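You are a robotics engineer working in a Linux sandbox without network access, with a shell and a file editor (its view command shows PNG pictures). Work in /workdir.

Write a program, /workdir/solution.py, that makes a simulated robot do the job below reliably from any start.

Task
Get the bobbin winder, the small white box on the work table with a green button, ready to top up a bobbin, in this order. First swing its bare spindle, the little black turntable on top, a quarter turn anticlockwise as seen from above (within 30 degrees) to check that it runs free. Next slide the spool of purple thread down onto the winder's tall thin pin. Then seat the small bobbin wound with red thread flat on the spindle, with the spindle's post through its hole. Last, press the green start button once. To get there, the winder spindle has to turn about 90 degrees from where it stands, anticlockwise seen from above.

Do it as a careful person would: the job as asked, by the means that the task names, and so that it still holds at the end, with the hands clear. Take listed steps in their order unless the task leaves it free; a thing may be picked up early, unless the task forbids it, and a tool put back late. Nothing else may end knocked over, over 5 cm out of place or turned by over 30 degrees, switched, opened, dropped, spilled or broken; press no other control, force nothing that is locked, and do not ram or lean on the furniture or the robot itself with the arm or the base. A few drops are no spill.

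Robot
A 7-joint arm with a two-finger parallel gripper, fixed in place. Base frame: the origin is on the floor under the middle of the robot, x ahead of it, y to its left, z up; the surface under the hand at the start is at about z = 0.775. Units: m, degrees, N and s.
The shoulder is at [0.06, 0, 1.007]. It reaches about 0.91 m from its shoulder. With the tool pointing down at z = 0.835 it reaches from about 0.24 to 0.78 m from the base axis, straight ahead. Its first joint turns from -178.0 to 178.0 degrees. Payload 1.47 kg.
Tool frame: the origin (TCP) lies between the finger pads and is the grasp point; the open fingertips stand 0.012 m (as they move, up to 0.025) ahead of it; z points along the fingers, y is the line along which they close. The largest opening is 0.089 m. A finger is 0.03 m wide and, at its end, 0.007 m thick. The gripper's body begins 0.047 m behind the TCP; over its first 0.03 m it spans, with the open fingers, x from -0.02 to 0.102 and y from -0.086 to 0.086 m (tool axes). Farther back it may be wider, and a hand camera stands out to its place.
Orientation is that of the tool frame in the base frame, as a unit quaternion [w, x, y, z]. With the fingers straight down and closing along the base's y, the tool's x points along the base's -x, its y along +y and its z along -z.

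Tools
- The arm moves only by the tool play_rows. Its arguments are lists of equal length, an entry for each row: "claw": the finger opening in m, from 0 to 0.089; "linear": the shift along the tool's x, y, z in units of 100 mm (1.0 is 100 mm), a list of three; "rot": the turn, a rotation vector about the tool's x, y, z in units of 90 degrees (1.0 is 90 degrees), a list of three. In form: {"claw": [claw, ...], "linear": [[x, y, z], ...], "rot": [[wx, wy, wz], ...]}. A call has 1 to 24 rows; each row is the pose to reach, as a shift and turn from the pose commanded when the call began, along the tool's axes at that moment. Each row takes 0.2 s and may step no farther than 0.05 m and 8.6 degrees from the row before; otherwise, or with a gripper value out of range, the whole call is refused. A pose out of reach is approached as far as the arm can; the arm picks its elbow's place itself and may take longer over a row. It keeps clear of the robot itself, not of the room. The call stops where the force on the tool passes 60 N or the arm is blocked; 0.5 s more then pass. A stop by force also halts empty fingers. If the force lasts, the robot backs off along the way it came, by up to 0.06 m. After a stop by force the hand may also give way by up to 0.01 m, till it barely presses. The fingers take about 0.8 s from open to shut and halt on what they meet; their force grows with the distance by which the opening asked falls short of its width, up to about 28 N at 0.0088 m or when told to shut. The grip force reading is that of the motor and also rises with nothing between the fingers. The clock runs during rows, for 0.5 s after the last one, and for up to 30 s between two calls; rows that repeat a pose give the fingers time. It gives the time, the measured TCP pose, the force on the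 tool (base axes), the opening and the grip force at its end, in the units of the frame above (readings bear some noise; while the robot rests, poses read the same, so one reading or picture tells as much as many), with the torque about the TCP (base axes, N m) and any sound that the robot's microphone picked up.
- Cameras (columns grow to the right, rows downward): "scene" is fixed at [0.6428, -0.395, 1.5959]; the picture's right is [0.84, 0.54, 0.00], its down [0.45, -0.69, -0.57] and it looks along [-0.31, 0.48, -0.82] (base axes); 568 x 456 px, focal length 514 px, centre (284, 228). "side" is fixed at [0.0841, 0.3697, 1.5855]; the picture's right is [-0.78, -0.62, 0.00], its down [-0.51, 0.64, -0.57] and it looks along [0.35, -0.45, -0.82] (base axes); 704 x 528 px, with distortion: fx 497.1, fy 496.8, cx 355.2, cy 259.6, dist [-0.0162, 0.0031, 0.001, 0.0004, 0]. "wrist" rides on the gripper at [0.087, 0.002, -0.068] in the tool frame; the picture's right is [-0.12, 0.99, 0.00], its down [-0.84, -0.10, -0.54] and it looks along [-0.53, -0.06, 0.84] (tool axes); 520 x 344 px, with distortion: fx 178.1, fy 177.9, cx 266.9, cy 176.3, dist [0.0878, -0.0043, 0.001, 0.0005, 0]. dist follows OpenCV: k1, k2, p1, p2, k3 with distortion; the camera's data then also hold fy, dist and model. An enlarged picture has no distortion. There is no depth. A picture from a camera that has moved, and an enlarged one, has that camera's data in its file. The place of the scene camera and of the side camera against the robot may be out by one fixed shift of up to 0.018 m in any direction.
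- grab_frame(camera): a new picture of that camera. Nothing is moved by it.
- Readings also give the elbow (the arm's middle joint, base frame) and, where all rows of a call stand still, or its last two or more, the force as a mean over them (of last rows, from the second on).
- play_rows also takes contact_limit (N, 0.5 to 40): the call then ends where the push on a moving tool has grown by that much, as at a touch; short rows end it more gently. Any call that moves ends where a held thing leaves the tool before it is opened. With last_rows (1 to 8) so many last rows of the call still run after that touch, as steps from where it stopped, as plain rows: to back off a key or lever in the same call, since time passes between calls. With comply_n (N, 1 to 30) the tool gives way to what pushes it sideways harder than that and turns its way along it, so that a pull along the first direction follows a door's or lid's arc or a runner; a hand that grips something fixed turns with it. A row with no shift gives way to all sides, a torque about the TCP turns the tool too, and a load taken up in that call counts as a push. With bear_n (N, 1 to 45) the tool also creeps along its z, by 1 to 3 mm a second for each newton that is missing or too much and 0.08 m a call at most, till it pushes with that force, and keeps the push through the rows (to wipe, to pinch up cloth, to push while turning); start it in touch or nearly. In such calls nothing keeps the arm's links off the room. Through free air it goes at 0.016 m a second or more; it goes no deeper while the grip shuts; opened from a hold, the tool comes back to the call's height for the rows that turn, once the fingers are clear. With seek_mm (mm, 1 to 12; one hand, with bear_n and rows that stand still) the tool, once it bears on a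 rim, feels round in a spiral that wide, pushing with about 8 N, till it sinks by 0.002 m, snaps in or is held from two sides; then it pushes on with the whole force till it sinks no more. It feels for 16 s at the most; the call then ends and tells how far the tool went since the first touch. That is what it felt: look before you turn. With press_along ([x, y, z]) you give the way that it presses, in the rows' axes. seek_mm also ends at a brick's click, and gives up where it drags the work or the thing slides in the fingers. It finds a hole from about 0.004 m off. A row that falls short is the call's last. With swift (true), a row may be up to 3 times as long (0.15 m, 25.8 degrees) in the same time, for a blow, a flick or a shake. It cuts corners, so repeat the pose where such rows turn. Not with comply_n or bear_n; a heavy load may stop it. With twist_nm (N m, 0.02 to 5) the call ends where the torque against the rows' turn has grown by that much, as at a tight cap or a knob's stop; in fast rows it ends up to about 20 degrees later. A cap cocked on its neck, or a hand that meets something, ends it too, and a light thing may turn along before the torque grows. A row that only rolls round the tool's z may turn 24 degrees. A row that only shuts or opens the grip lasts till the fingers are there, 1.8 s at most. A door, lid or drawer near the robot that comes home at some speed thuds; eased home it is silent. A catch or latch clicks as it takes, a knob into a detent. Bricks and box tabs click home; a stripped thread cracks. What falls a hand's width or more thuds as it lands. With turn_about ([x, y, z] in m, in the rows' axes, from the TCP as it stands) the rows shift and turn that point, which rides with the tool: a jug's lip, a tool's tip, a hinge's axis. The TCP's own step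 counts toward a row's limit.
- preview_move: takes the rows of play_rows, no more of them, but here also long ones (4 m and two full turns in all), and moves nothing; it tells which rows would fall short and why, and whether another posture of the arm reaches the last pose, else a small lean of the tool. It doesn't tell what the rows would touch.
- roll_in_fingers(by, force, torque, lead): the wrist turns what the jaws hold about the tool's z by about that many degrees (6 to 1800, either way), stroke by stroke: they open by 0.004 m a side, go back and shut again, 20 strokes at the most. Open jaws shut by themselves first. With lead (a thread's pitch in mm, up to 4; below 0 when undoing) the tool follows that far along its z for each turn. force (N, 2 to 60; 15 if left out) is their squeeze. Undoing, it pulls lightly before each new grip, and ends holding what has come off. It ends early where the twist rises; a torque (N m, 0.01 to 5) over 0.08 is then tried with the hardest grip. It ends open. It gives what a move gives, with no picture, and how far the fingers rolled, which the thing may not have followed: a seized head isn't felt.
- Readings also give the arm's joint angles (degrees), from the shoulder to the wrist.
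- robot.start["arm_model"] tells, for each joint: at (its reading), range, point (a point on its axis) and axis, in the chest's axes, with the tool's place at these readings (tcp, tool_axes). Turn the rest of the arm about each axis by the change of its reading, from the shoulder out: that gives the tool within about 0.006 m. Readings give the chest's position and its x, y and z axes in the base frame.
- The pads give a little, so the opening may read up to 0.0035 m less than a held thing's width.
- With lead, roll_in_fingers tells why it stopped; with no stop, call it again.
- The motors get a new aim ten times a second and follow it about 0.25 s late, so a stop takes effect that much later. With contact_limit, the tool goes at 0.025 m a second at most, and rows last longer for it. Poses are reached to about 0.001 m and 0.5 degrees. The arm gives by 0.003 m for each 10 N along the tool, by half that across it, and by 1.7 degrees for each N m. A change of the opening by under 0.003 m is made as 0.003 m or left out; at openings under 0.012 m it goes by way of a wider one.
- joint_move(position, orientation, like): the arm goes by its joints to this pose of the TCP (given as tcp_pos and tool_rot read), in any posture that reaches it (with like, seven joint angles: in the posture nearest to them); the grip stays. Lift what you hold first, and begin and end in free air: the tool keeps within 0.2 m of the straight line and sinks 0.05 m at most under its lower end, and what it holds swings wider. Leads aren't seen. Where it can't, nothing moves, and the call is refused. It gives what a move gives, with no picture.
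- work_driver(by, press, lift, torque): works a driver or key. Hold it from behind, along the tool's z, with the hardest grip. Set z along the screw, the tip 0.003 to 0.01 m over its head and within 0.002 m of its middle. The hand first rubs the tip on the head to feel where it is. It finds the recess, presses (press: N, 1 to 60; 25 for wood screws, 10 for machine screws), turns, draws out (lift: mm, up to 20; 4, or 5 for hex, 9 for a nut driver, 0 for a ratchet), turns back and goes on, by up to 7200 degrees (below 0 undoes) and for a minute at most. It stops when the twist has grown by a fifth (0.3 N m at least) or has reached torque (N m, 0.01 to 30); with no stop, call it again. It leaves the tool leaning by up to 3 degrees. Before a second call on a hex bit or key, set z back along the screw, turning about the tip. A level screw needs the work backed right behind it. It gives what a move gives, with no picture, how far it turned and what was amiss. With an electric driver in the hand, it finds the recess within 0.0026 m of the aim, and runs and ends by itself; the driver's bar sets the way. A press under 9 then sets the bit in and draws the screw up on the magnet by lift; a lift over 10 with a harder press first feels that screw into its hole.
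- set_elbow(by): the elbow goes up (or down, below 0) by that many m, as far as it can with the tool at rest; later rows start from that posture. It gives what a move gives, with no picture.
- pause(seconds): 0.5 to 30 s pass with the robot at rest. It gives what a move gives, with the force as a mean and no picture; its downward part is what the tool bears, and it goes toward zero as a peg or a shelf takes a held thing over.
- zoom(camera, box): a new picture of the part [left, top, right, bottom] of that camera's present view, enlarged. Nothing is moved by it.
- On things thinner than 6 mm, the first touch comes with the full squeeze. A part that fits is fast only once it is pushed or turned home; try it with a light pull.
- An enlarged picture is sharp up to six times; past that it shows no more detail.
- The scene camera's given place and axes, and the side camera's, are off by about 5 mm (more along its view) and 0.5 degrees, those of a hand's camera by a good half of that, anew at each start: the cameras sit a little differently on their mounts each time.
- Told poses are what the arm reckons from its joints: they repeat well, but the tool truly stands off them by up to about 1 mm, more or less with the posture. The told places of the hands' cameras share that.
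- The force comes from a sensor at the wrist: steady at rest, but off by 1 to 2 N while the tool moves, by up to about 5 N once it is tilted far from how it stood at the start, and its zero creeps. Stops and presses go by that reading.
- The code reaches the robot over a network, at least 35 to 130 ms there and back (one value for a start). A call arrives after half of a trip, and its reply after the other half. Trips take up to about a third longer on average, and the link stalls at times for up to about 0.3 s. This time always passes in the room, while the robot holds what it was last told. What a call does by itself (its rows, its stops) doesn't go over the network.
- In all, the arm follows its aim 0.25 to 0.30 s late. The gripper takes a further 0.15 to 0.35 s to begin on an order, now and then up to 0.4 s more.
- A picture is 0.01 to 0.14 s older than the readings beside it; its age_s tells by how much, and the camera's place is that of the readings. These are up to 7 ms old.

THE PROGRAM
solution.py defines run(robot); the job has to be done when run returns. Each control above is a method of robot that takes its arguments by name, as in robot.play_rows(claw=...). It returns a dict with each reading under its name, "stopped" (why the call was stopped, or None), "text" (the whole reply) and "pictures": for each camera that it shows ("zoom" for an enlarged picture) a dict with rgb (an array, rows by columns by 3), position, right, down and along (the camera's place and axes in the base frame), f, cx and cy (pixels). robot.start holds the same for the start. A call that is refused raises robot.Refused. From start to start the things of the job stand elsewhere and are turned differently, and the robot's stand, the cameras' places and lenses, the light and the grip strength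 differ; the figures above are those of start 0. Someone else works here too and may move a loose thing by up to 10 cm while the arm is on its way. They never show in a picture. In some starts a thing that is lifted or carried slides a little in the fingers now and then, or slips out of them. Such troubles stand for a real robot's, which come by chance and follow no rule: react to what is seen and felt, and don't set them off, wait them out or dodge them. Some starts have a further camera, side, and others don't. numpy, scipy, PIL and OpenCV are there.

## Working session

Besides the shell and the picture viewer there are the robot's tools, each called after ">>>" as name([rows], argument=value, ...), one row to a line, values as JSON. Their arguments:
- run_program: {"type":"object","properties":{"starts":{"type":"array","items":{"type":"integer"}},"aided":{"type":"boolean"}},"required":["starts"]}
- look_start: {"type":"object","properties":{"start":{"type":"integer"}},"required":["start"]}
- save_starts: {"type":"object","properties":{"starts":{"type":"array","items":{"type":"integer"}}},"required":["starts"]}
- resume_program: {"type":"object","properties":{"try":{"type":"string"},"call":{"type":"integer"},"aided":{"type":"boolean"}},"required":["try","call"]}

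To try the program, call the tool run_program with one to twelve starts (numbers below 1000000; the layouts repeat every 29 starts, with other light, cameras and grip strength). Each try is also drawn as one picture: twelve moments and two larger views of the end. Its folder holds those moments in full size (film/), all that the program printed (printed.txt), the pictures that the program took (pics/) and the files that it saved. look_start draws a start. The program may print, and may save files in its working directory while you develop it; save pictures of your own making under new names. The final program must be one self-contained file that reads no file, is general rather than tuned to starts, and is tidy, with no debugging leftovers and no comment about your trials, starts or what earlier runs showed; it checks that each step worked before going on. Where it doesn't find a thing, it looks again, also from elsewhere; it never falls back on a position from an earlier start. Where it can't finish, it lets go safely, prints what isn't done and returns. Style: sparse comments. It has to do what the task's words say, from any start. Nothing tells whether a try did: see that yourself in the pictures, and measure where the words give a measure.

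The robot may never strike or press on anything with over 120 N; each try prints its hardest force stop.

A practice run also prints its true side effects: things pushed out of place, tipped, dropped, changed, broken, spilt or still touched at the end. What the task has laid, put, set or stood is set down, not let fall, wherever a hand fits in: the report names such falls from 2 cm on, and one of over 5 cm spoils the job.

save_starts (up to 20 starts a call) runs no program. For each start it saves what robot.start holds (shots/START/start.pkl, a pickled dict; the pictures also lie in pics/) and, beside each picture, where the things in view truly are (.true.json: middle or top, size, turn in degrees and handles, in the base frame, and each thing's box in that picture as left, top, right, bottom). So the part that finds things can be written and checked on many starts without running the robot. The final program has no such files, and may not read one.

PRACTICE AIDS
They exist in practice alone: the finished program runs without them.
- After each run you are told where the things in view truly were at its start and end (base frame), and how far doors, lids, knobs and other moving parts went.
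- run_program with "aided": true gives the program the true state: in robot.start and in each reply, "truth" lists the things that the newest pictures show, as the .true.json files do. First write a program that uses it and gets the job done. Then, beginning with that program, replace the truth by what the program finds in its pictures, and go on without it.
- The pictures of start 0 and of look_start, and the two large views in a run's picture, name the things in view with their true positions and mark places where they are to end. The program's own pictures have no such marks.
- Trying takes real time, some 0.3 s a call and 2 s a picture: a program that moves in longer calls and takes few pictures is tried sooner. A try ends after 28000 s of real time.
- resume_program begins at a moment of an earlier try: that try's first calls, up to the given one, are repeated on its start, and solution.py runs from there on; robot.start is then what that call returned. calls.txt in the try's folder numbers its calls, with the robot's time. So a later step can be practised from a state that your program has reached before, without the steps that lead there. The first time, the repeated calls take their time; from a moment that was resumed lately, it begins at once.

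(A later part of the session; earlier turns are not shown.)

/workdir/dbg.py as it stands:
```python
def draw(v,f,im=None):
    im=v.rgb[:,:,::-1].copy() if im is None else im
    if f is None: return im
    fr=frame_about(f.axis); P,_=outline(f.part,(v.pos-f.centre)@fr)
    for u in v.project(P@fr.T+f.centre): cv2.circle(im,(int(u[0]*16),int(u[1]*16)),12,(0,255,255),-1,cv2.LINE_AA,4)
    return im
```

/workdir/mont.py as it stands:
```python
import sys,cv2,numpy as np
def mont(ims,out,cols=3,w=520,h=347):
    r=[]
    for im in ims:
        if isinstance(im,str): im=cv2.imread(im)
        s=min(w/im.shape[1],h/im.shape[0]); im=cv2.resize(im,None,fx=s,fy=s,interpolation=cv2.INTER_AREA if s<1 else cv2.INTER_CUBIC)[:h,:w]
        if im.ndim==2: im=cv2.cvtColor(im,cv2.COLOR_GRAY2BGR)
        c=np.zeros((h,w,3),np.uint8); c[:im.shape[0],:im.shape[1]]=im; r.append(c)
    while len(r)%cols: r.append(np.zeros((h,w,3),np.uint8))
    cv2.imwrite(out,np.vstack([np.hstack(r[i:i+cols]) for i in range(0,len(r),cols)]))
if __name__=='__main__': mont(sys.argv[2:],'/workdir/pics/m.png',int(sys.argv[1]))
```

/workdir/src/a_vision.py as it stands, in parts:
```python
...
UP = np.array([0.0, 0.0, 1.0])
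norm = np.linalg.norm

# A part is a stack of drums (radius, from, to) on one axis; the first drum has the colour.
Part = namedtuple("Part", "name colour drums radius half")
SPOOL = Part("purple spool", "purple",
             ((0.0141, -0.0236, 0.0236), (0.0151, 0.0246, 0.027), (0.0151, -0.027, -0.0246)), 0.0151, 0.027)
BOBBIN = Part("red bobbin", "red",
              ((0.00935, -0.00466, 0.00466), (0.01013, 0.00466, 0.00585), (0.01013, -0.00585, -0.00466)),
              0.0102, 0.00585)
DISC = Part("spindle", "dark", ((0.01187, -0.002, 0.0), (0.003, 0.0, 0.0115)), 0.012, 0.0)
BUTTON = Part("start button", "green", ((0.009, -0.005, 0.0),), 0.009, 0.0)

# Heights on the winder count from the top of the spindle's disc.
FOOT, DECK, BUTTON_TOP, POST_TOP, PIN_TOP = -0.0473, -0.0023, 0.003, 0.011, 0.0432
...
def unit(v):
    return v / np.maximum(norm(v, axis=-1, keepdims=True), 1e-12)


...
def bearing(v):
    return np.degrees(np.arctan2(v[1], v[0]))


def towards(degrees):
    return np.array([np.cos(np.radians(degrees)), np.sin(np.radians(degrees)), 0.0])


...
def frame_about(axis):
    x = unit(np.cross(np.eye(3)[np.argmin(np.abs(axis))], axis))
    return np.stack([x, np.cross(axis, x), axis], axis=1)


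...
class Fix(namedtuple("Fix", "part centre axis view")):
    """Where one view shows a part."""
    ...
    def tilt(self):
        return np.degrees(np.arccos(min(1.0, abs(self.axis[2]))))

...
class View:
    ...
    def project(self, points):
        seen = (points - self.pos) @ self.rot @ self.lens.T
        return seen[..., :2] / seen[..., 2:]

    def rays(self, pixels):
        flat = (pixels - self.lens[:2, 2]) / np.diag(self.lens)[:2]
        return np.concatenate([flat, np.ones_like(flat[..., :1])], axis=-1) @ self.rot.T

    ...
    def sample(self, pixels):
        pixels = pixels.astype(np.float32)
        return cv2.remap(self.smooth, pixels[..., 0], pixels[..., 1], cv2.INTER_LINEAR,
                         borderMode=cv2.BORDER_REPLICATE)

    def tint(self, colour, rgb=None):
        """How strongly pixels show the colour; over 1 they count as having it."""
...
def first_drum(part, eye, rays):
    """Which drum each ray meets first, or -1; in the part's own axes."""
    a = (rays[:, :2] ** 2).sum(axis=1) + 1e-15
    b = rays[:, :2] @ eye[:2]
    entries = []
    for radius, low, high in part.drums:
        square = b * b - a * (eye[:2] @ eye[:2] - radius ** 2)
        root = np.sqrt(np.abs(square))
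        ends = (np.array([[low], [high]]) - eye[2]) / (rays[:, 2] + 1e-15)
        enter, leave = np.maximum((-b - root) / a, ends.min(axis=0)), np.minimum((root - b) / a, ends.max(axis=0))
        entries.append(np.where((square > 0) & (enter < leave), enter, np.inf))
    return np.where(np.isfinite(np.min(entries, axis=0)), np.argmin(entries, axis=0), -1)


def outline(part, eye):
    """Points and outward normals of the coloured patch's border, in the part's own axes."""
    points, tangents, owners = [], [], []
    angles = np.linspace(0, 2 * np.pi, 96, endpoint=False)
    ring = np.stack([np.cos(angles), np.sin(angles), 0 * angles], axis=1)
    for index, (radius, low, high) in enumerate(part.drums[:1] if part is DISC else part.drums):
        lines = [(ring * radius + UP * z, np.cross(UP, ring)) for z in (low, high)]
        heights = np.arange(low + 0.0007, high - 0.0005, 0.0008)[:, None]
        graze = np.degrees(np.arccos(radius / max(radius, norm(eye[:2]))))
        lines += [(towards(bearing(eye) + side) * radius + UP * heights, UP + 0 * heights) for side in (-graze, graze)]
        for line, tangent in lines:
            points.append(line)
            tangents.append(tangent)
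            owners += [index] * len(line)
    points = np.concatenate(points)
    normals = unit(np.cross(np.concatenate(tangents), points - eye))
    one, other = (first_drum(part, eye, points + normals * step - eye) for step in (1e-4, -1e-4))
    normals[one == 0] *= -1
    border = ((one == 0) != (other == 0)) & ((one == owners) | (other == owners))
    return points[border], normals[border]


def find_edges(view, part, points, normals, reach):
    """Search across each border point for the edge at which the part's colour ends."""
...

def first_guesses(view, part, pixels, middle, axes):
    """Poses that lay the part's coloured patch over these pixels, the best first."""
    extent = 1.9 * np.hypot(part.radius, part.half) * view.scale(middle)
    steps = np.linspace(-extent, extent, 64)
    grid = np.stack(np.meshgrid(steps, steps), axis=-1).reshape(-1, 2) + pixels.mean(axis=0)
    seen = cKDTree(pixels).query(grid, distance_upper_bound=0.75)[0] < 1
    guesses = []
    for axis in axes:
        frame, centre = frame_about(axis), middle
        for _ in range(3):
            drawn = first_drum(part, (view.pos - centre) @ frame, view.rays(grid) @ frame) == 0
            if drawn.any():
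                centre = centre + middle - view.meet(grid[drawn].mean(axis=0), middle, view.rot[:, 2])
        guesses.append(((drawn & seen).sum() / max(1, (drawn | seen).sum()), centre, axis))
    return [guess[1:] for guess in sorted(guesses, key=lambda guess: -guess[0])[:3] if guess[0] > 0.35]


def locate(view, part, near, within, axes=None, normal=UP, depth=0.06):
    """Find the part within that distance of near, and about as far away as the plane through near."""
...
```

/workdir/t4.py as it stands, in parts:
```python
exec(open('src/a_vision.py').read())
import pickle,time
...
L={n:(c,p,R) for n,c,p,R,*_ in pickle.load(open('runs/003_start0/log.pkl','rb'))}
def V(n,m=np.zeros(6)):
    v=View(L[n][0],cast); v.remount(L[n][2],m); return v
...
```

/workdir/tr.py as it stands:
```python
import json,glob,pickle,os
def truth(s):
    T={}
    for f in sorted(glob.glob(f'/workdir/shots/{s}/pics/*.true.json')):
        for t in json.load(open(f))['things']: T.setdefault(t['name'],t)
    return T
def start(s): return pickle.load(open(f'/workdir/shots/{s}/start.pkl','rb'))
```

View /workdir/pics/m.png

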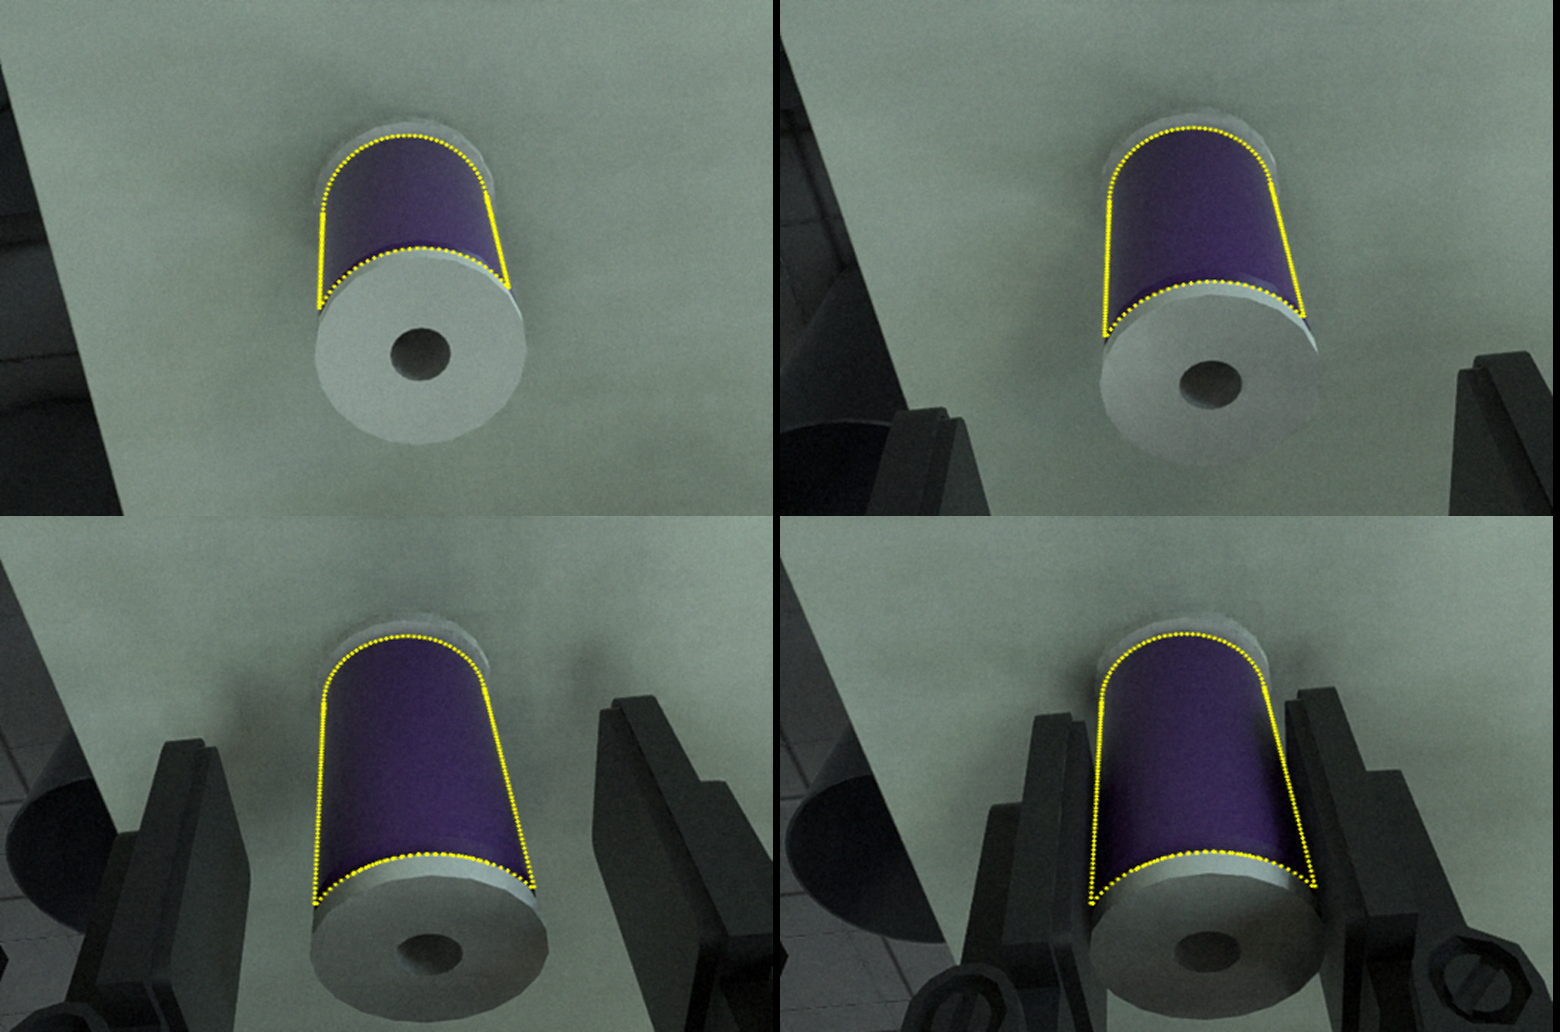

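```bash
cd /workdir && cat > t6.py <<'E'
exec(open('t4.py').read().split("t=time.time()")[0]); exec(open('dbg.py').read())
from mont import mont
from scipy.optimize import minimize
m=np.array([1.7,-2.6,1.3,-.5,0,4.6])/1000
Vs=[V(n,m) for n in ['so0','so1','so2']]
def mk(x): 
    r,lo,fr,fl=x/1000
    return Part("s","purple",((r,-lo,lo),(fr,fl,.027),(fr,-.027,-fl)),.0151,.027)
def res(x,show=False):
    p=mk(x[2:6]); c=np.array([x[0],x[1],775.1])/1000; out=[]
    for v in Vs:
        P,N=outline(p,v.pos-c); e,a,f=find_edges(v,p,P+c,N,.0012)
        d=((v.project(P+c)-e)*a).sum(1)*1000
        out.append(np.log1p((d[f]/.15)**2).mean())
        if show:
            for nm,sel in [('bottom',np.abs(P[:,2]+x[3]/1000)<1e-6),('top',P[:,2]>x[3]/1000-1e-6),('side',np.abs(P[:,2])<x[3]/1000-1e-4)]:
                print(nm,sel.sum(),(sel&f).sum(),d[sel&f][::3])
    return sum(out)
x=np.array([323.5,36,14.1,23.6,15.1,24.6])
for _ in range(2): x=minimize(res,x,method='Nelder-Mead',options=dict(initial_simplex=np.vstack([x,x+np.eye(6)*.3]),maxfev=700)).x
print(x,res(x,True))
p=mk(x[2:])
for n in ['so0','so1','so2','so3']:
    f=locate(V(n,m),p,np.array([.323,.036,.775]),.03); print(n,f and (f.centre*1000,f.tilt.round(1),(f.centre-L[n][1])@L[n][2]*1000))
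n='so4';f=locate(V(n,m),p,L[n][1]-UP*.021,.01); print(n,f and (f.centre*1000,f.tilt.round(1),(f.centre-L[n][1])@L[n][2]*1000))
im=V('so2',m).rgb[:,:,::-1]
mont([im[60:200,190:370],im[190:330,190:380]],'pics/m.png',2,780,600)
E
python3 t6.py
```

```text
bottom 47 47 [-0.24 -0.31 -0.23 -0.22 -0.35 -0.14 -0.18 -0.18 -0.04 -0.14 -0.04 -0.01 -0.14  0.02 -0.02  0.24]
top 30 28 [-0.4  -0.22 -0.18 -0.02  0.   -0.07 -0.03 -0.14 -0.36 -0.49]
side 86 83 [-0.32 -0.21 -0.08 -0.02  0.06  0.06  0.25  0.2   0.05  0.09  0.2   0.19  0.1  -0.5   0.27  0.23  0.16  0.28  0.2   0.24  0.13  0.2   0.15  0.02  0.03  0.06  0.03  0.06]
bottom 47 47 [-0.25 -0.14 -0.17 -0.02 -0.09  0.08  0.13  0.07  0.18  0.08  0.17  0.11 -0.    0.02 -0.11  0.  ]
top 29 29 [-0.32 -0.16 -0.11  0.08  0.14  0.04  0.08 -0.01 -0.2  -0.35]
side 96 93 [-0.17 -0.16 -0.13  0.43  0.24  0.08  0.06  0.04 -0.01  0.44  0.05  0.17 -0.04  0.3  -0.01  0.    0.09  0.2   0.22  0.12  0.12 -0.01  0.   -0.    0.06  0.02 -0.   -0.03  0.03  0.01  0.07]
bottom 47 47 [ 0.03  0.08 -0.05  0.25  0.21  0.43  0.4   0.39  0.43  0.29  0.29  0.16  0.09  0.09 -0.17 -0.09]
top 29 29 [-0.2  -0.09  0.02  0.22  0.24  0.21  0.27  0.19  0.03 -0.1 ]
side 106 106 [ 0.12  0.32  0.16  0.15  0.47  0.33  0.03  0.15  0.06 -0.   -0.   -0.02 -0.04 -0.11 -0.17 -0.15 -0.21 -0.07 -0.09 -0.06 -0.16 -0.17 -0.18 -0.27 -0.19 -0.26 -0.25 -0.27 -0.21 -0.29 -0.25 -0.27 -0.28
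 -0.31  0.47 -0.22]
[323.51  35.74  14.14  23.4   15.54  24.44] 2.190194488068056
so0 (array([323.53,  35.03, 773.01]), np.float64(0.7), array([  1.31,   1.98, 122.68]))
so1 (array([323.51,  35.57, 774.88]), np.float64(0.3), array([-0.82,  0.22, 65.02]))
so2 (array([323.41,  36.51, 776.33]), np.float64(1.3), array([ 1.11,  0.22, 18.87]))
so3 (array([323.37,  37.87, 778.03]), np.float64(2.1), array([ 2.07, -0.04, 17.07]))
so4 (array([321.99,  38.03, 882.61]), np.float64(3.9), array([ 1.86, -0.68, 17.78]))
```

View /workdir/pics/m.png

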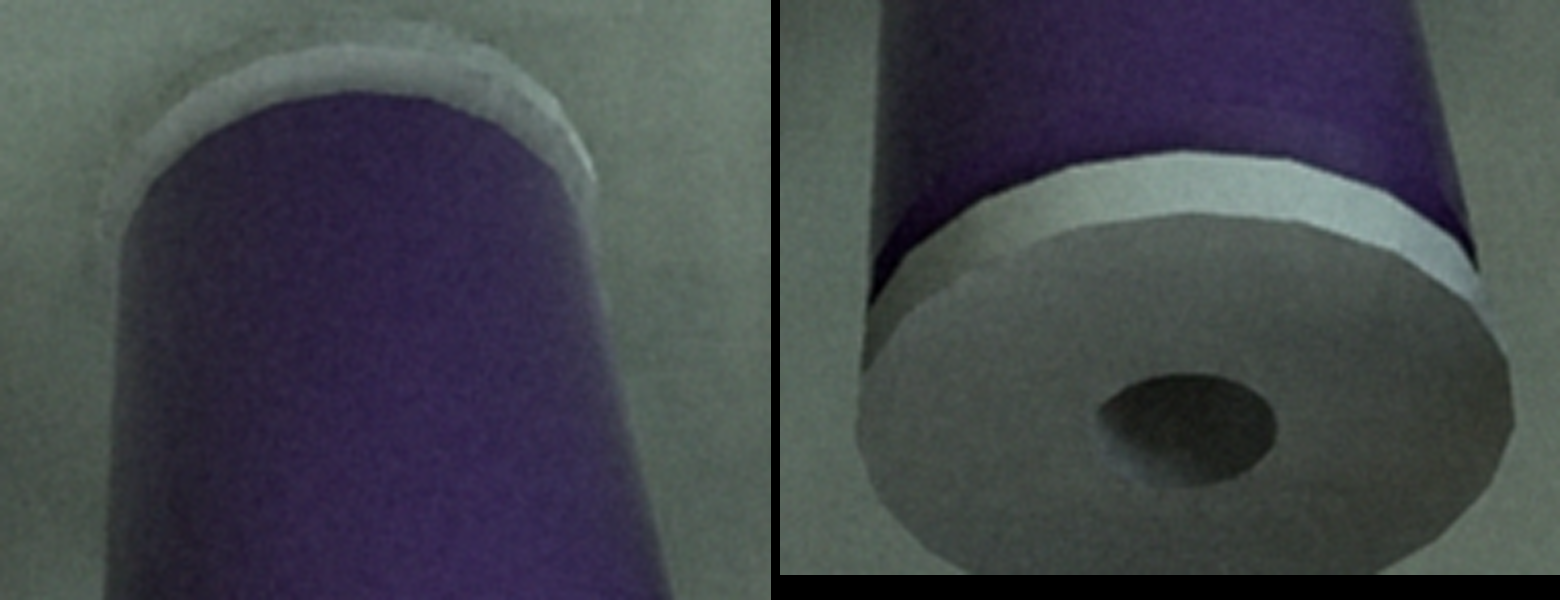

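```bash
cd /workdir && python3 - <<'E'
s=open('src/a_vision.py').read()
s=s.replace('''# A part is a stack of drums (radius, from, to) on one axis; the first drum has the colour.
Part = namedtuple("Part", "name colour drums radius half")
SPOOL = Part("purple spool", "purple",
             ((0.0141, -0.0236, 0.0236), (0.0151, 0.0246, 0.027), (0.0151, -0.027, -0.0246)), 0.0151, 0.027)
BOBBIN = Part("red bobbin", "red",
              ((0.00935, -0.00466, 0.00466), (0.01013, 0.00466, 0.00585), (0.01013, -0.00585, -0.00466)),
              0.0102, 0.00585)
DISC = Part("spindle", "dark", ((0.01187, -0.002, 0.0), (0.003, 0.0, 0.0115)), 0.012, 0.0)
BUTTON = Part("start button", "green", ((0.009, -0.005, 0.0),), 0.009, 0.0)
''','''# A part is a stack of drums (radius, from, to) on one axis: those that have its colour, and flanges.
Part = namedtuple("Part", "name colour radius half drums flanges")
SPOOL = Part("purple spool", "purple", 0.0152, 0.027, ((0.0143, -0.0215, 0.0215), (0.0133, -0.0246, 0.0246)),
             ((0.0152, 0.0246, 0.027), (0.0152, -0.027, -0.0246)))
BOBBIN = Part("red bobbin", "red", 0.0102, 0.00585, ((0.00935, -0.00466, 0.00466),),
              ((0.01013, 0.00466, 0.00585), (0.01013, -0.00585, -0.00466)))
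DISC = Part("spindle", "dark", 0.012, 0.0, ((0.01187, -0.002, 0.0),), ())
BUTTON = Part("start button", "green", 0.009, 0.0, ((0.009, -0.005, 0.0),), ())
''')
s=s.replace("    for radius, low, high in part.drums:\n        square","    for radius, low, high in part.drums + part.flanges:\n        square")
s=s.replace("enumerate(part.drums[:1] if part is DISC else part.drums)","enumerate(part.drums + part.flanges)")
s=s.replace('''    return np.where(np.isfinite(np.min(entries, axis=0)), np.argmin(entries, axis=0), -1)
''','''    return np.where(np.isfinite(np.min(entries, axis=0)), np.argmin(entries, axis=0), len(entries))
''')
s=s.replace('"""Which drum each ray meets first, or -1; in the part\'s own axes."""','"""Which drum or flange each ray meets first, or their count; in the part\'s own axes."""')
s=s.replace('''    normals[one == 0] *= -1
    border = ((one == 0) != (other == 0)) & ((one == owners) | (other == owners))
''','''    inward = one < len(part.drums)
    normals[inward] *= -1
    border = (inward != (other < len(part.drums))) & ((one == owners) | (other == owners))
''')
s=s.replace("view.rays(grid) @ frame) == 0","view.rays(grid) @ frame) < len(part.drums)")
open('src/a_vision.py','w').write(s)
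E
cat > t6.py <<'E'
exec(open('t4.py').read().split("t=time.time()")[0]); exec(open('dbg.py').read())
from mont import mont
from scipy.optimize import minimize
m=np.array([1.7,-2.6,1.3,-.5,0,4.6])/1000
Vs=[V(n,m) for n in ['so0','so1','so2']]
def mk(x): 
    r,lo,r2,fr,fl=x/1000
    return Part("s","purple",.0152,.027,((r,-lo,lo),(r2,-fl,fl)),((fr,fl,.027),(fr,-.027,-fl)))
def res(x,show=False):
    p=mk(x[3:]); c=x[:3]/1000; out=[((x[2]-775.1)/.4)**2*.05]
    for v in Vs:
        P,N=outline(p,v.pos-c); e,a,f=find_edges(v,p,P+c,N,.0012)
        d=((v.project(P+c)-e)*a).sum(1)*1000
        out.append(np.log1p((d[f]/.15)**2).mean())
        if show:
            for nm,sel in [('bottom',P[:,2]<-x[4]/1000+1e-6),('top',P[:,2]>x[4]/1000-1e-6),('side',np.abs(P[:,2])<x[4]/1000-1e-4)]:
                print(nm,sel.sum(),(sel&f).sum(),d[sel&f][::3])
    return sum(out)
x=np.array([323.5,36,775.1,14.2,21.5,13.3,15.2,24.6])
for _ in range(3): x=minimize(res,x,method='Nelder-Mead',options=dict(initial_simplex=np.vstack([x,x+np.eye(len(x))*.3]),maxfev=700)).x
print(x,res(x,True))
p=mk(x[3:])
for n in ['so0','so1','so2','so3']:
    f=locate(V(n,m),p,np.array([.323,.036,.775]),.03); print(n,f and (f.centre*1000,f.tilt.round(1),(f.centre-L[n][1])@L[n][2]*1000))
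n='so4';f=locate(V(n,m),p,L[n][1]-UP*.021,.01); print(n,f and (f.centre*1000,f.tilt.round(1),(f.centre-L[n][1])@L[n][2]*1000))
E
python3 t6.py
```

```text
bottom 48 48 [-0.23 -0.27 -0.19 -0.17 -0.28 -0.08 -0.09 -0.09  0.02 -0.07  0.02  0.03 -0.11  0.04 -0.03  0.2 ]
top 53 49 [ 0.02  0.07 -0.04 -0.05 -0.01 -0.08  0.06 -0.1   0.01  0.   -0.02  0.1  -0.01 -0.03  0.04 -0.15 -0.22]
side 92 83 [-0.31 -0.21 -0.07 -0.01  0.09  0.06  0.25  0.21  0.08  0.13  0.21  0.21  0.1  -0.48  0.26  0.23  0.14  0.26  0.2   0.23  0.13  0.17  0.13  0.01  0.01  0.05  0.02  0.08]
bottom 49 49 [-0.24 -0.12 -0.18 -0.06 -0.16  0.02  0.04 -0.    0.09  0.01  0.11  0.05 -0.06 -0.01 -0.13 -0.   -0.13]
top 40 38 [ 0.02 -0.02 -0.01 -0.05  0.04  0.02  0.01  0.14  0.02  0.01  0.08 -0.08 -0.13]
side 100 92 [-0.14 -0.15 -0.08  0.42  0.25  0.08  0.12  0.04  0.07  0.37 -0.    0.16  0.01  0.28  0.06  0.41  0.07  0.15  0.28  0.12  0.14  0.02 -0.   -0.01  0.03  0.05 -0.03 -0.07  0.02 -0.01  0.23]
bottom 49 49 [ 0.04  0.02 -0.13  0.08 -0.03  0.21  0.14  0.14  0.18  0.04  0.05 -0.07 -0.08 -0.05 -0.23 -0.1   0.2 ]
top 35 33 [-0.1  -0.11  0.   -0.04  0.03  0.05  0.03  0.14  0.07  0.03  0.15]
side 106 104 [ 0.1   0.27  0.19  0.33  0.44  0.28  0.08  0.08  0.04 -0.09 -0.05 -0.   -0.12 -0.13 -0.18 -0.18 -0.18 -0.09 -0.04 -0.05 -0.15 -0.15 -0.27 -0.21 -0.19 -0.22 -0.33 -0.23 -0.26 -0.24 -0.24 -0.25 -0.29
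 -0.35 -0.22]
[323.52  36.29 775.09  14.05  22.26  12.92  14.73  23.97] 1.5676683769468998
so0 (array([323.57,  35.69, 773.33]), np.float64(0.4), array([  1.96,   2.03, 122.36]))
so1 (array([323.54,  36.2 , 774.93]), np.float64(0.1), array([-0.19,  0.25, 64.97]))
so2 (array([323.41,  37.03, 776.1 ]), np.float64(0.7), array([ 1.63,  0.22, 19.1 ]))
so3 (array([323.38,  38.22, 777.6 ]), np.float64(1.4), array([ 2.42, -0.02, 17.5 ]))
so4 (array([322.02,  41.45, 886.21]), np.float64(3.4), array([ 5.27, -0.61, 14.18]))
```

```bash
cd /workdir && python3 - <<'E'
from tr import *
import os
for k in ['thread spool','wound bobbin','bobbin winder','winder bobbin seat']:
    print(k,{tuple(truth(s)[k]['size']) for s in os.listdir('shots') if k in truth(s)})
E
cat > t5.py <<'E'
exec(open('t4.py').read().split("t=time.time()")[0]); exec(open('dbg.py').read())
from mont import mont
m=np.array([1.7,-2.6,1.3,-.5,0,4.6])/1000
ims=[]
for n in ['so4','bo1','bo3','bo4','bo5','bo6']:
    v=V(n,m); ims.append(draw(v,None))
mont(ims,'pics/m.png',3,520,344)
E
python3 t5.py
```

```text
thread spool {(0.031, 0.03, 0.054)}
wound bobbin {(0.02, 0.02, 0.012)}
bobbin winder {(0.09, 0.17, 0.09)}
winder bobbin seat {(0.026, 0.026)}
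```

View /workdir/pics/m.png

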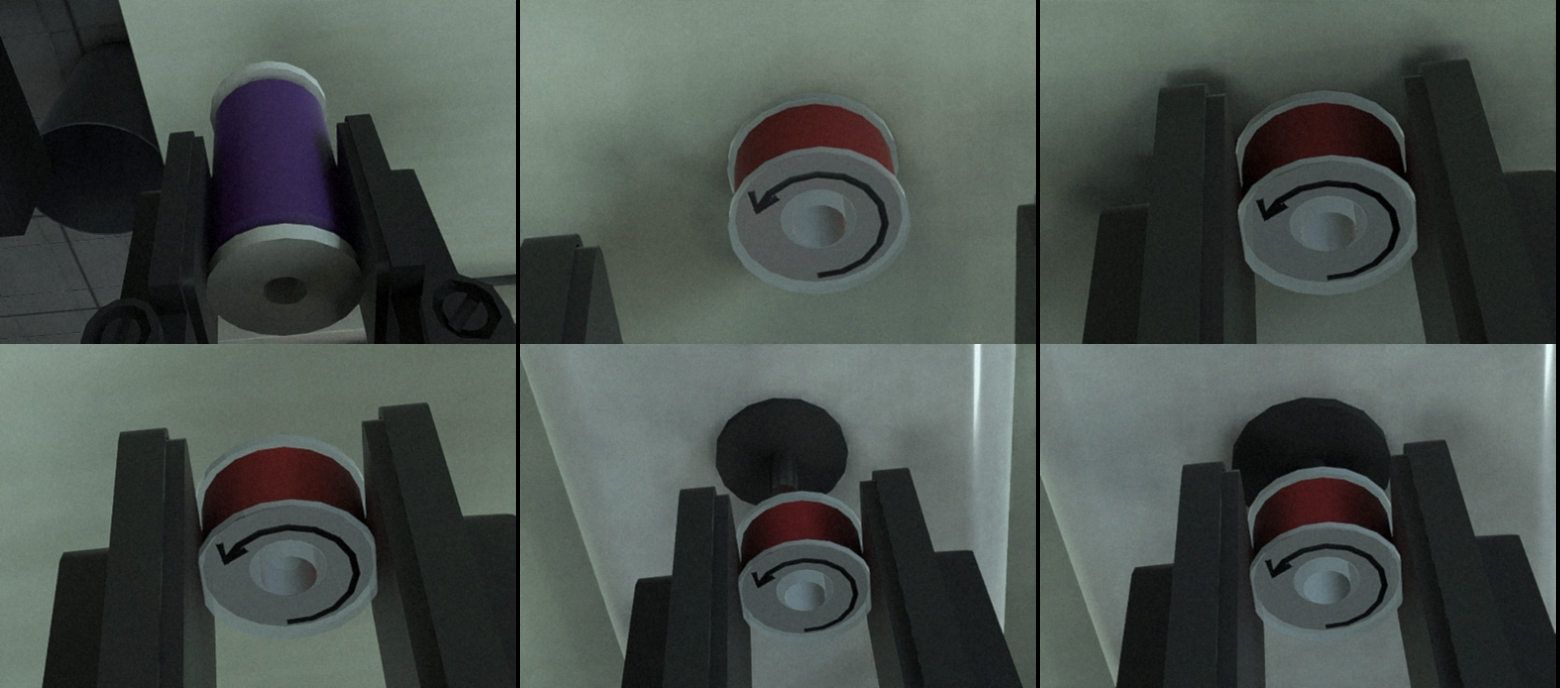

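```bash
cd /workdir && python3 - <<'E'
s=open('src/a_vision.py').read()
a=s.index('# A part is a stack'); b=s.index('# Heights on the winder')
s=s[:a]+'''# A part has coloured drums and plain flanges (radius, from, to) on one axis, and rings on its end faces.
Part = namedtuple("Part", "name colour radius half drums flanges rings", defaults=((), ()))
SPOOL = Part("purple spool", "purple", 0.0152, 0.027, ((0.0141, -0.0222, 0.0222), (0.013, -0.024, 0.024)),
             ((0.0148, 0.024, 0.027), (0.0148, -0.027, -0.024)), (0.0042, 0.015))
BOBBIN = Part("red bobbin", "red", 0.0102, 0.00585, ((0.00935, -0.00466, 0.00466),),
              ((0.01013, 0.00466, 0.00585), (0.01013, -0.00585, -0.00466)))
DISC = Part("spindle", "dark", 0.012, 0.0, ((0.01187, -0.002, 0.0),))
BUTTON = Part("start button", "green", 0.009, 0.0, ((0.009, -0.005, 0.0),))

'''+s[b:]
a=s.index('def outline'); b=s.index('def first_guesses')
s=s[:a]+'''def circle(radius, z, count=96):
    """Points and tangents."""
    ring = np.array([towards(angle) for angle in np.linspace(0, 360, count, endpoint=False)])
    return ring * radius + UP * z, np.cross(UP, ring)


def outline(part, eye):
    """Points, outward normals and weights of the coloured patch's border, in the part's own axes."""
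    lines = []
    for index, (radius, low, high) in enumerate(part.drums + part.flanges):
        heights = np.arange(low + 0.0007, high - 0.0005, 0.0008)[:, None]
        graze = np.degrees(np.arccos(radius / max(radius, norm(eye[:2]))))
        lines += [(*circle(radius, z), index) for z in (low, high)]
        lines += [(towards(bearing(eye) + side) * radius + UP * heights, UP + 0 * heights, index)
                  for side in (-graze, graze)]
    points, tangents = (np.concatenate([line[k] for line in lines]) for k in (0, 1))
    owners = np.concatenate([np.full(len(line[0]), line[2]) for line in lines])
    normals = unit(np.cross(tangents, points - eye))
    one, other = (first_drum(part, eye, points + normals * step - eye) for step in (1e-4, -1e-4))
    inward = one < len(part.drums)
    normals[inward] *= -1
    border = (inward != (other < len(part.drums))) & ((one == owners) | (other == owners))
    # Thread shines where it is seen at a grazing angle, which blurs its border.
    facing = (unit(points[:, :2]) * unit((eye - points)[:, :2])).sum(axis=1)
    weights = np.where(facing < GRAZE, SOFT, 1.0) if part.rings else np.ones(len(points))
    return points[border], normals[border], weights[border]
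GRAZE,SOFT=.35,.05

def find_edges(view, part, points, normals, reach, coloured=True):
    """Search across each point for the sharpest edge, or the one at which the part's colour ends."""
    pixels = view.project(points)
    across = (view.project(points + normals * 1e-4) - pixels) / 1e-4
    scale = norm(across, axis=1, keepdims=True)
    across = across / scale
    span, pad = int(reach * scale.mean()) + 2, max(3, int(0.17 * part.radius * scale.mean()))
    rgb = view.sample(pixels[:, None] + across[:, None] * np.arange(-span - pad, span + pad + 1)[:, None])
    total = np.cumsum(np.clip(view.tint(part.colour, rgb), -1.0, 2.5), axis=1)
    steps = np.arange(2 * span + 1) + pad
    drop = np.where(coloured, (2 * total[:, steps] - total[:, steps - pad] - total[:, steps + pad]) / pad, 1.0)
    slope = norm(rgb[:, steps + 1] - rgb[:, steps - 1], axis=2)
    strength = slope / (rgb[:, steps].mean(axis=2) + 25.0) * np.clip(drop, 0.0, 1.0)
    rows = np.arange(len(points))
    best = np.clip(strength.argmax(axis=1), 1, 2 * span - 1)
    for _ in range(2):
        best = np.clip(best + np.argmax([slope[rows, best + k] for k in (-1, 0, 1)], axis=0) - 1, 1, 2 * span - 1)
    before, peak, after = (slope[rows, best + k] for k in (-1, 0, 1))
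    found = (peak > 5) & (peak >= before) & (peak >= after) & (drop[rows, best] > 0.3)
    offset = best - span + np.clip((after - before) / np.maximum(4 * peak - 2 * before - 2 * after, 1e-6), -0.5, 0.5)
    return pixels + across * offset[:, None], across / scale, found


def refine(view, part, centre, axis=UP, reach=0.003):
    """Fit the part's outline to the picture's edges; its known size gives the range."""
    grain = max(0.00015, 0.7 / view.scale(centre))
    stiffness = 0.002 if part.half else 10.0
    for width in np.geomspace(reach, 3 * grain, 7):
        frame = frame_about(axis)
        eye = (view.pos - centre) @ frame
        points, normals, weights = outline(part, eye)
        if len(points) < 20 or not 100 < view.scale(centre) < 40000:
            return None
        border = len(points)
        for radius in part.rings if width < 0.002 and abs(eye[2]) - part.half > 0.3 * norm(eye[:2]) else ():
            ring, tangents = circle(radius, np.copysign(part.half, eye[2]), 48)
            points, normals = np.vstack([points, ring]), np.vstack([normals, unit(np.cross(tangents, ring - eye))])
            weights = np.append(weights, np.ones(len(ring)))
        points, coloured = points @ frame.T, np.arange(len(points)) < border
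        edges, across, found = find_edges(view, part, points + centre, normals @ frame.T, width, coloured[:, None])
        if found.sum() < 15:
            return None

        def misses(x):
            return ((view.project(centre + x[:3] + points + np.cross(frame[:, :2] @ x[3:], points)) - edges)
                    * across).sum(axis=1)

        miss, step = misses(np.zeros(5)), np.zeros(5)
        slopes = np.stack([(misses(row * 1e-6) - miss) / 1e-6 for row in np.eye(5)], axis=1)
        damping = np.diag([0.01, 0.01, 0.01, stiffness, stiffness]) ** 2
        for _ in range(12):
            weighted = slopes.T * found * weights / (1 + ((miss + slopes @ step) / (0.5 * width)) ** 2) ** 2
            step = -np.linalg.solve(weighted @ slopes + damping, weighted @ miss)
        fitting = np.average(found & (np.abs(misses(step)) < 2 * grain), weights=weights)
        centre, axis = centre + step[:3], unit(axis + np.cross(frame[:, :2] @ step[3:], axis))
    global LAST; LAST=(points,misses(step),found,weights,border,fitting)
    return Fix(part, centre, axis, view) if fitting > 0.45 else None


'''+s[b:]
open('src/a_vision.py','w').write(s)
s=open('dbg.py').read().replace("P,_=outline","P,*_=outline").replace("    for u in","    for r in f.part.rings: P=np.vstack([P,circle(r,np.copysign(f.part.half,((v.pos-f.centre)@fr)[2]),48)[0]])\n    for u in")
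open('dbg.py','w').write(s)
E
cat > t6.py <<'E'
exec(open('t4.py').read().split("t=time.time()")[0]); exec(open('dbg.py').read())
from mont import mont
from scipy.optimize import minimize
m=np.array([1.7,-2.6,1.3,-.5,0,4.6])/1000
Vs=[V(n,m) for n in ['so0','so1','so2']]
def mk(x): 
    r,lo,r2,fr,fl,h,rr=x/1000
    return Part("s","purple",.0152,.027,((r,-lo,lo),(r2,-fl,fl)),((fr,fl,.027),(fr,-.027,-fl)),(h,rr))
def res(x,show=False):
    p=mk(x[3:]); c=x[:3]/1000; out=[((x[2]-775.1)/.4)**2*.02]
    for v in Vs:
        P,N,w=outline(p,v.pos-c); e,a,f=find_edges(v,p,P+c,N,.0012)
        d=((v.project(P+c)-e)*a).sum(1)*1000
        out.append(np.average(np.log1p((d[f]/.15)**2),weights=w[f]+.1))
        if show: print('border',d[f&(w>.5)][::3])
        for r in p.rings:
            P,T=circle(r,.027,48); e,a,f=find_edges(v,p,P+c,unit(np.cross(T,P+c-v.pos)),.0007,False)
            d=((v.project(P+c)-e)*a).sum(1)*1000; out.append(np.log1p((d[f]/.15)**2).mean()*.5)
            if show: print('ring',f.sum(),d[f][::3])
    return sum(out)
x=np.array([323.5,36.3,775.1,14.1,22.2,13.,14.8,24.,4.2,15])
for _ in range(2): x=minimize(res,x,method='Nelder-Mead',options=dict(initial_simplex=np.vstack([x,x+np.eye(len(x))*.3]),maxfev=700)).x
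print(x,res(x,True))
p=mk(x[3:]); ims=[]
for n in ['so0','so1','so2','so3','so4']:
    f=locate(V(n,m),p,np.array([.323,.036,.775]) if n!='so4' else L[n][1]-UP*.021,.03); print(n,f and (f.centre*1000,f.tilt.round(1),(f.centre-L[n][1])@L[n][2]*1000),LAST[-1]); ims.append(draw(V(n,m),f))
mont(ims,'pics/m.png',3,520,344)
E
python3 t6.py
```

```text
border [-0.28 -0.22 -0.09 -0.15 -0.02 -0.02 -0.04  0.05 -0.04  0.03  0.01 -0.02 -0.01 -0.17 -0.08 -0.07  0.01  0.   -0.04  0.06 -0.04 -0.08 -0.01 -0.19 -0.25]
ring 48 [ 0.08  0.07  0.09  0.06  0.   -0.01 -0.05 -0.09 -0.15 -0.19 -0.19 -0.12 -0.12 -0.05 -0.02  0.04]
ring 37 [ 0.08  0.46  0.19  0.33 -0.09 -0.06 -0.2  -0.17  0.01  0.01 -0.02 -0.03  0.07]
border [-0.28 -0.09 -0.07 -0.03  0.08  0.    0.11  0.13  0.01  0.1  -0.04  0.   -0.06 -0.03  0.04  0.03  0.    0.12  0.   -0.01  0.05 -0.13 -0.15]
ring 45 [ 0.06  0.07  0.06  0.06  0.05  0.01 -0.02 -0.04 -0.15 -0.18 -0.15 -0.05 -0.05 -0.01  0.01]
ring 39 [-0.31  0.7   0.01  0.06  0.03 -0.01  0.03 -0.1  -0.16 -0.14 -0.15 -0.13 -0.05]
border [-0.13  0.    0.03  0.06  0.22  0.11  0.15  0.08  0.01 -0.06 -0.2  -0.06 -0.08  0.01  0.01  0.03  0.13  0.04  0.07  0.15  0.02  0.03]
ring 40 [-0.09 -0.07 -0.07 -0.03 -0.02 -0.    0.   -0.01 -0.94 -0.02 -0.02 -0.02 -0.07 -0.09]
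ring 47 [-0.08 -0.1  -0.04  0.06 -0.01 -0.06  0.09  0.17  0.08  0.13  0.04 -0.01 -0.    0.04 -0.01 -0.08]
[323.48  36.39 774.98  13.97  22.14  12.7   14.7   24.15   4.12  14.47] 2.4690240278913995
so0 (array([323.61,  36.27, 774.53]), np.float64(0.2), array([  2.54,   2.07, 121.15])) 0.929632744603308
so1 (array([323.57,  36.21, 774.65]), np.float64(0.0), array([-0.18,  0.28, 65.25])) 0.8689574839836924
so2 (array([323.39,  36.39, 775.03]), np.float64(0.1), array([ 0.99,  0.2 , 20.17])) 0.9057949479940564
so3 (array([323.43,  36.35, 774.98]), np.float64(0.1), array([ 0.55,  0.04, 20.12])) 0.9456004756242566
so4 (array([322.69,  36.74, 880.29]), np.float64(0.7), array([ 0.57,  0.01, 20.11])) 0.9360879904875147
```

```bash
cd /workdir && python3 - <<'E'
s=open('src/a_vision.py').read()
s=s.replace('''((0.0141, -0.0222, 0.0222), (0.013, -0.024, 0.024)),
             ((0.0148, 0.024, 0.027), (0.0148, -0.027, -0.024)), (0.0042, 0.015))''','''((0.01397, -0.0221, 0.0221), (0.0127, -0.02415, 0.02415)),
             ((0.0147, 0.02415, 0.027), (0.0147, -0.027, -0.02415)), (0.00412, 0.01447))''')
open('src/a_vision.py','w').write(s)
E
cat > t6.py <<'E'
exec(open('t4.py').read().split("t=time.time()")[0]); exec(open('dbg.py').read())
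from mont import mont
m=np.array([1.7,-2.6,1.3,-.5,0,4.6])/1000
# radial profile on the top face
ims=[]
for n in ['bo1','bo2','bo3','bo5']:
    v=V(n,m); f=locate(v,BOBBIN,L[n][1]-UP*(.043 if n=='bo1' else .021),.02)
    r=np.arange(0,12,.02)/1000; A=np.linspace(0,360,360)
    P=f.centre+f.axis*BOBBIN.half+np.array([towards(a) for a in A])[:,None]*r[None,:,None]
    ims.append(np.clip(v.sample(v.project(P))*1.5,0,255).astype(np.uint8)[:,:,::-1])
mont(ims,'pics/m.png',2,600,360)
for rings in [(),(.01013,),(.0031,.01013),(.0031,),(.005,.01013)]:
    p=BOBBIN._replace(rings=rings); print(rings)
    for n in ['bo0','bo1','bo2','bo3','bo4','bo5','bo6','bo7']:
        f=locate(V(n,m),p,np.array([.346,.232,.754]) if n<'bo3' else L[n][1]-UP*.021,.03); print(n,f and (f.centre*1000,f.tilt.round(1),(f.centre-L[n][1])@L[n][2]*1000),round(LAST[-1],2))
E
python3 t6.py
```

```text
()
bo0 (array([346.74, 232.31, 754.12]), np.float64(0.1), array([ 1.11,  0.14, 99.08])) 0.89
bo1 (array([346.82, 232.39, 754.65]), np.float64(0.1), array([ 0.93,  1.54, 43.64])) 0.94
bo2 (array([346.74, 232.61, 754.5 ]), np.float64(0.2), array([ 0.08,  0.95, 21.  ])) 0.95
bo3 (array([345.91, 232.35, 754.13]), np.float64(0.2), array([-0.28,  0.11, 21.37])) 0.94
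bo4 (array([345.72, 231.74, 853.3 ]), np.float64(0.4), array([-0.56,  0.12, 21.1 ])) 0.94
bo5 (array([644.21, -44.98, 820.97]), np.float64(0.4), array([-0.78,  0.21, 22.03])) 0.91
bo6 (array([642.9 , -44.04, 811.94]), np.float64(0.5), array([-0.37, -0.06, 21.46])) 0.94
bo7 (array([640.38, -43.38, 804.47]), np.float64(0.3), array([-0.48,  0.04, 21.54])) 0.91
(0.01013,)
bo0 (array([346.73, 227.51, 743.51]), np.float64(1.3), array([ -3.69,   0.11, 109.69])) 0.76
bo1 (array([346.81, 227.1 , 746.68]), np.float64(2.5), array([-4.35,  1.58, 51.63])) 0.76
bo2 (array([346.74, 232.47, 754.31]), np.float64(0.1), array([-0.06,  0.95, 21.2 ])) 0.86
bo3 (array([345.92, 232.41, 754.19]), np.float64(0.1), array([-0.23,  0.13, 21.31])) 0.79
bo4 (array([345.7 , 227.06, 847.55]), np.float64(2.7), array([-5.24,  0.09, 26.85])) 0.86
bo5 (array([644.19, -49.33, 815.59]), np.float64(2.7), array([-5.13,  0.19, 27.41])) 0.76
bo6 (array([642.87, -48.53, 806.39]), np.float64(2.9), array([-4.86, -0.09, 27.  ])) 0.76
bo7 (array([640.45, -47.68, 799.16]), np.float64(2.7), array([-4.78,  0.06, 26.84])) 0.73
(0.0031, 0.01013)
bo0 (array([346.73, 232.53, 754.62]), np.float64(0.3), array([ 1.33,  0.13, 98.58])) 0.78
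bo1 (array([346.81, 232.34, 754.57]), np.float64(0.3), array([ 0.87,  1.53, 43.72])) 0.8
bo2 (array([346.73, 232.45, 754.28]), np.float64(0.1), array([-0.08,  0.94, 21.22])) 0.85
bo3 (array([345.89, 232.39, 754.17]), np.float64(0.2), array([-0.24,  0.1 , 21.33])) 0.8
bo4 (array([345.71, 231.78, 853.35]), np.float64(0.2), array([-0.52,  0.11, 21.05])) 0.8
bo5 (array([644.19, -44.72, 821.28]), np.float64(0.3), array([-0.52,  0.19, 21.72])) 0.76
bo6 (array([642.88, -43.91, 812.1 ]), np.float64(0.4), array([-0.24, -0.09, 21.3 ])) 0.8
bo7 (array([640.35, -43.37, 804.47]), np.float64(0.4), array([-0.47,  0.01, 21.53])) 0.77
(0.0031,)
bo0 (array([346.72, 232.49, 754.53]), np.float64(0.3), array([ 1.29,  0.12, 98.67])) 0.88
bo1 (array([346.79, 232.44, 754.72]), np.float64(0.2), array([ 0.97,  1.51, 43.57])) 0.89
bo2 (array([346.72, 232.34, 754.14]), np.float64(0.1), array([-0.2 ,  0.93, 21.36])) 0.91
bo3 (array([345.89, 232.3 , 754.06]), np.float64(0.1), array([-0.33,  0.09, 21.44])) 0.88
bo4 (array([345.7 , 231.71, 853.25]), np.float64(0.1), array([-0.59,  0.1 , 21.15])) 0.91
bo5 (array([644.18, -44.78, 821.21]), np.float64(0.3), array([-0.58,  0.18, 21.79])) 0.94
bo6 (array([642.88, -43.95, 812.04]), np.float64(0.4), array([-0.28, -0.09, 21.35])) 0.96
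bo7 (array([640.36, -43.39, 804.44]), np.float64(0.4), array([-0.49,  0.01, 21.56])) 0.93
(0.005, 0.01013)
bo0 (array([346.75, 227.2 , 742.83]), np.float64(1.4), array([ -4.  ,   0.14, 110.37])) 0.58
bo1 (array([346.79, 226.13, 745.22]), np.float64(3.2), array([-5.31,  1.57, 53.1 ])) 0.62
bo2 (array([346.75, 232.41, 754.24]), np.float64(0.1), array([-0.12,  0.96, 21.26])) 0.69
bo3 (array([345.92, 232.35, 754.13]), np.float64(0.2), array([-0.28,  0.13, 21.37])) 0.65
bo4 (array([345.68, 226.77, 847.19]), np.float64(3.0), array([-5.53,  0.06, 27.21])) 0.77
bo5 (array([644.18, -49.6 , 815.26]), np.float64(3.0), array([-5.4 ,  0.18, 27.74])) 0.67
bo6 (array([642.57, -50.79, 804.05]), np.float64(2.0), array([-7.13, -0.39, 29.34])) 0.59
bo7 (array([640.18, -50.11, 796.54]), np.float64(6.5), array([-7.21, -0.24, 29.46])) 0.59
```

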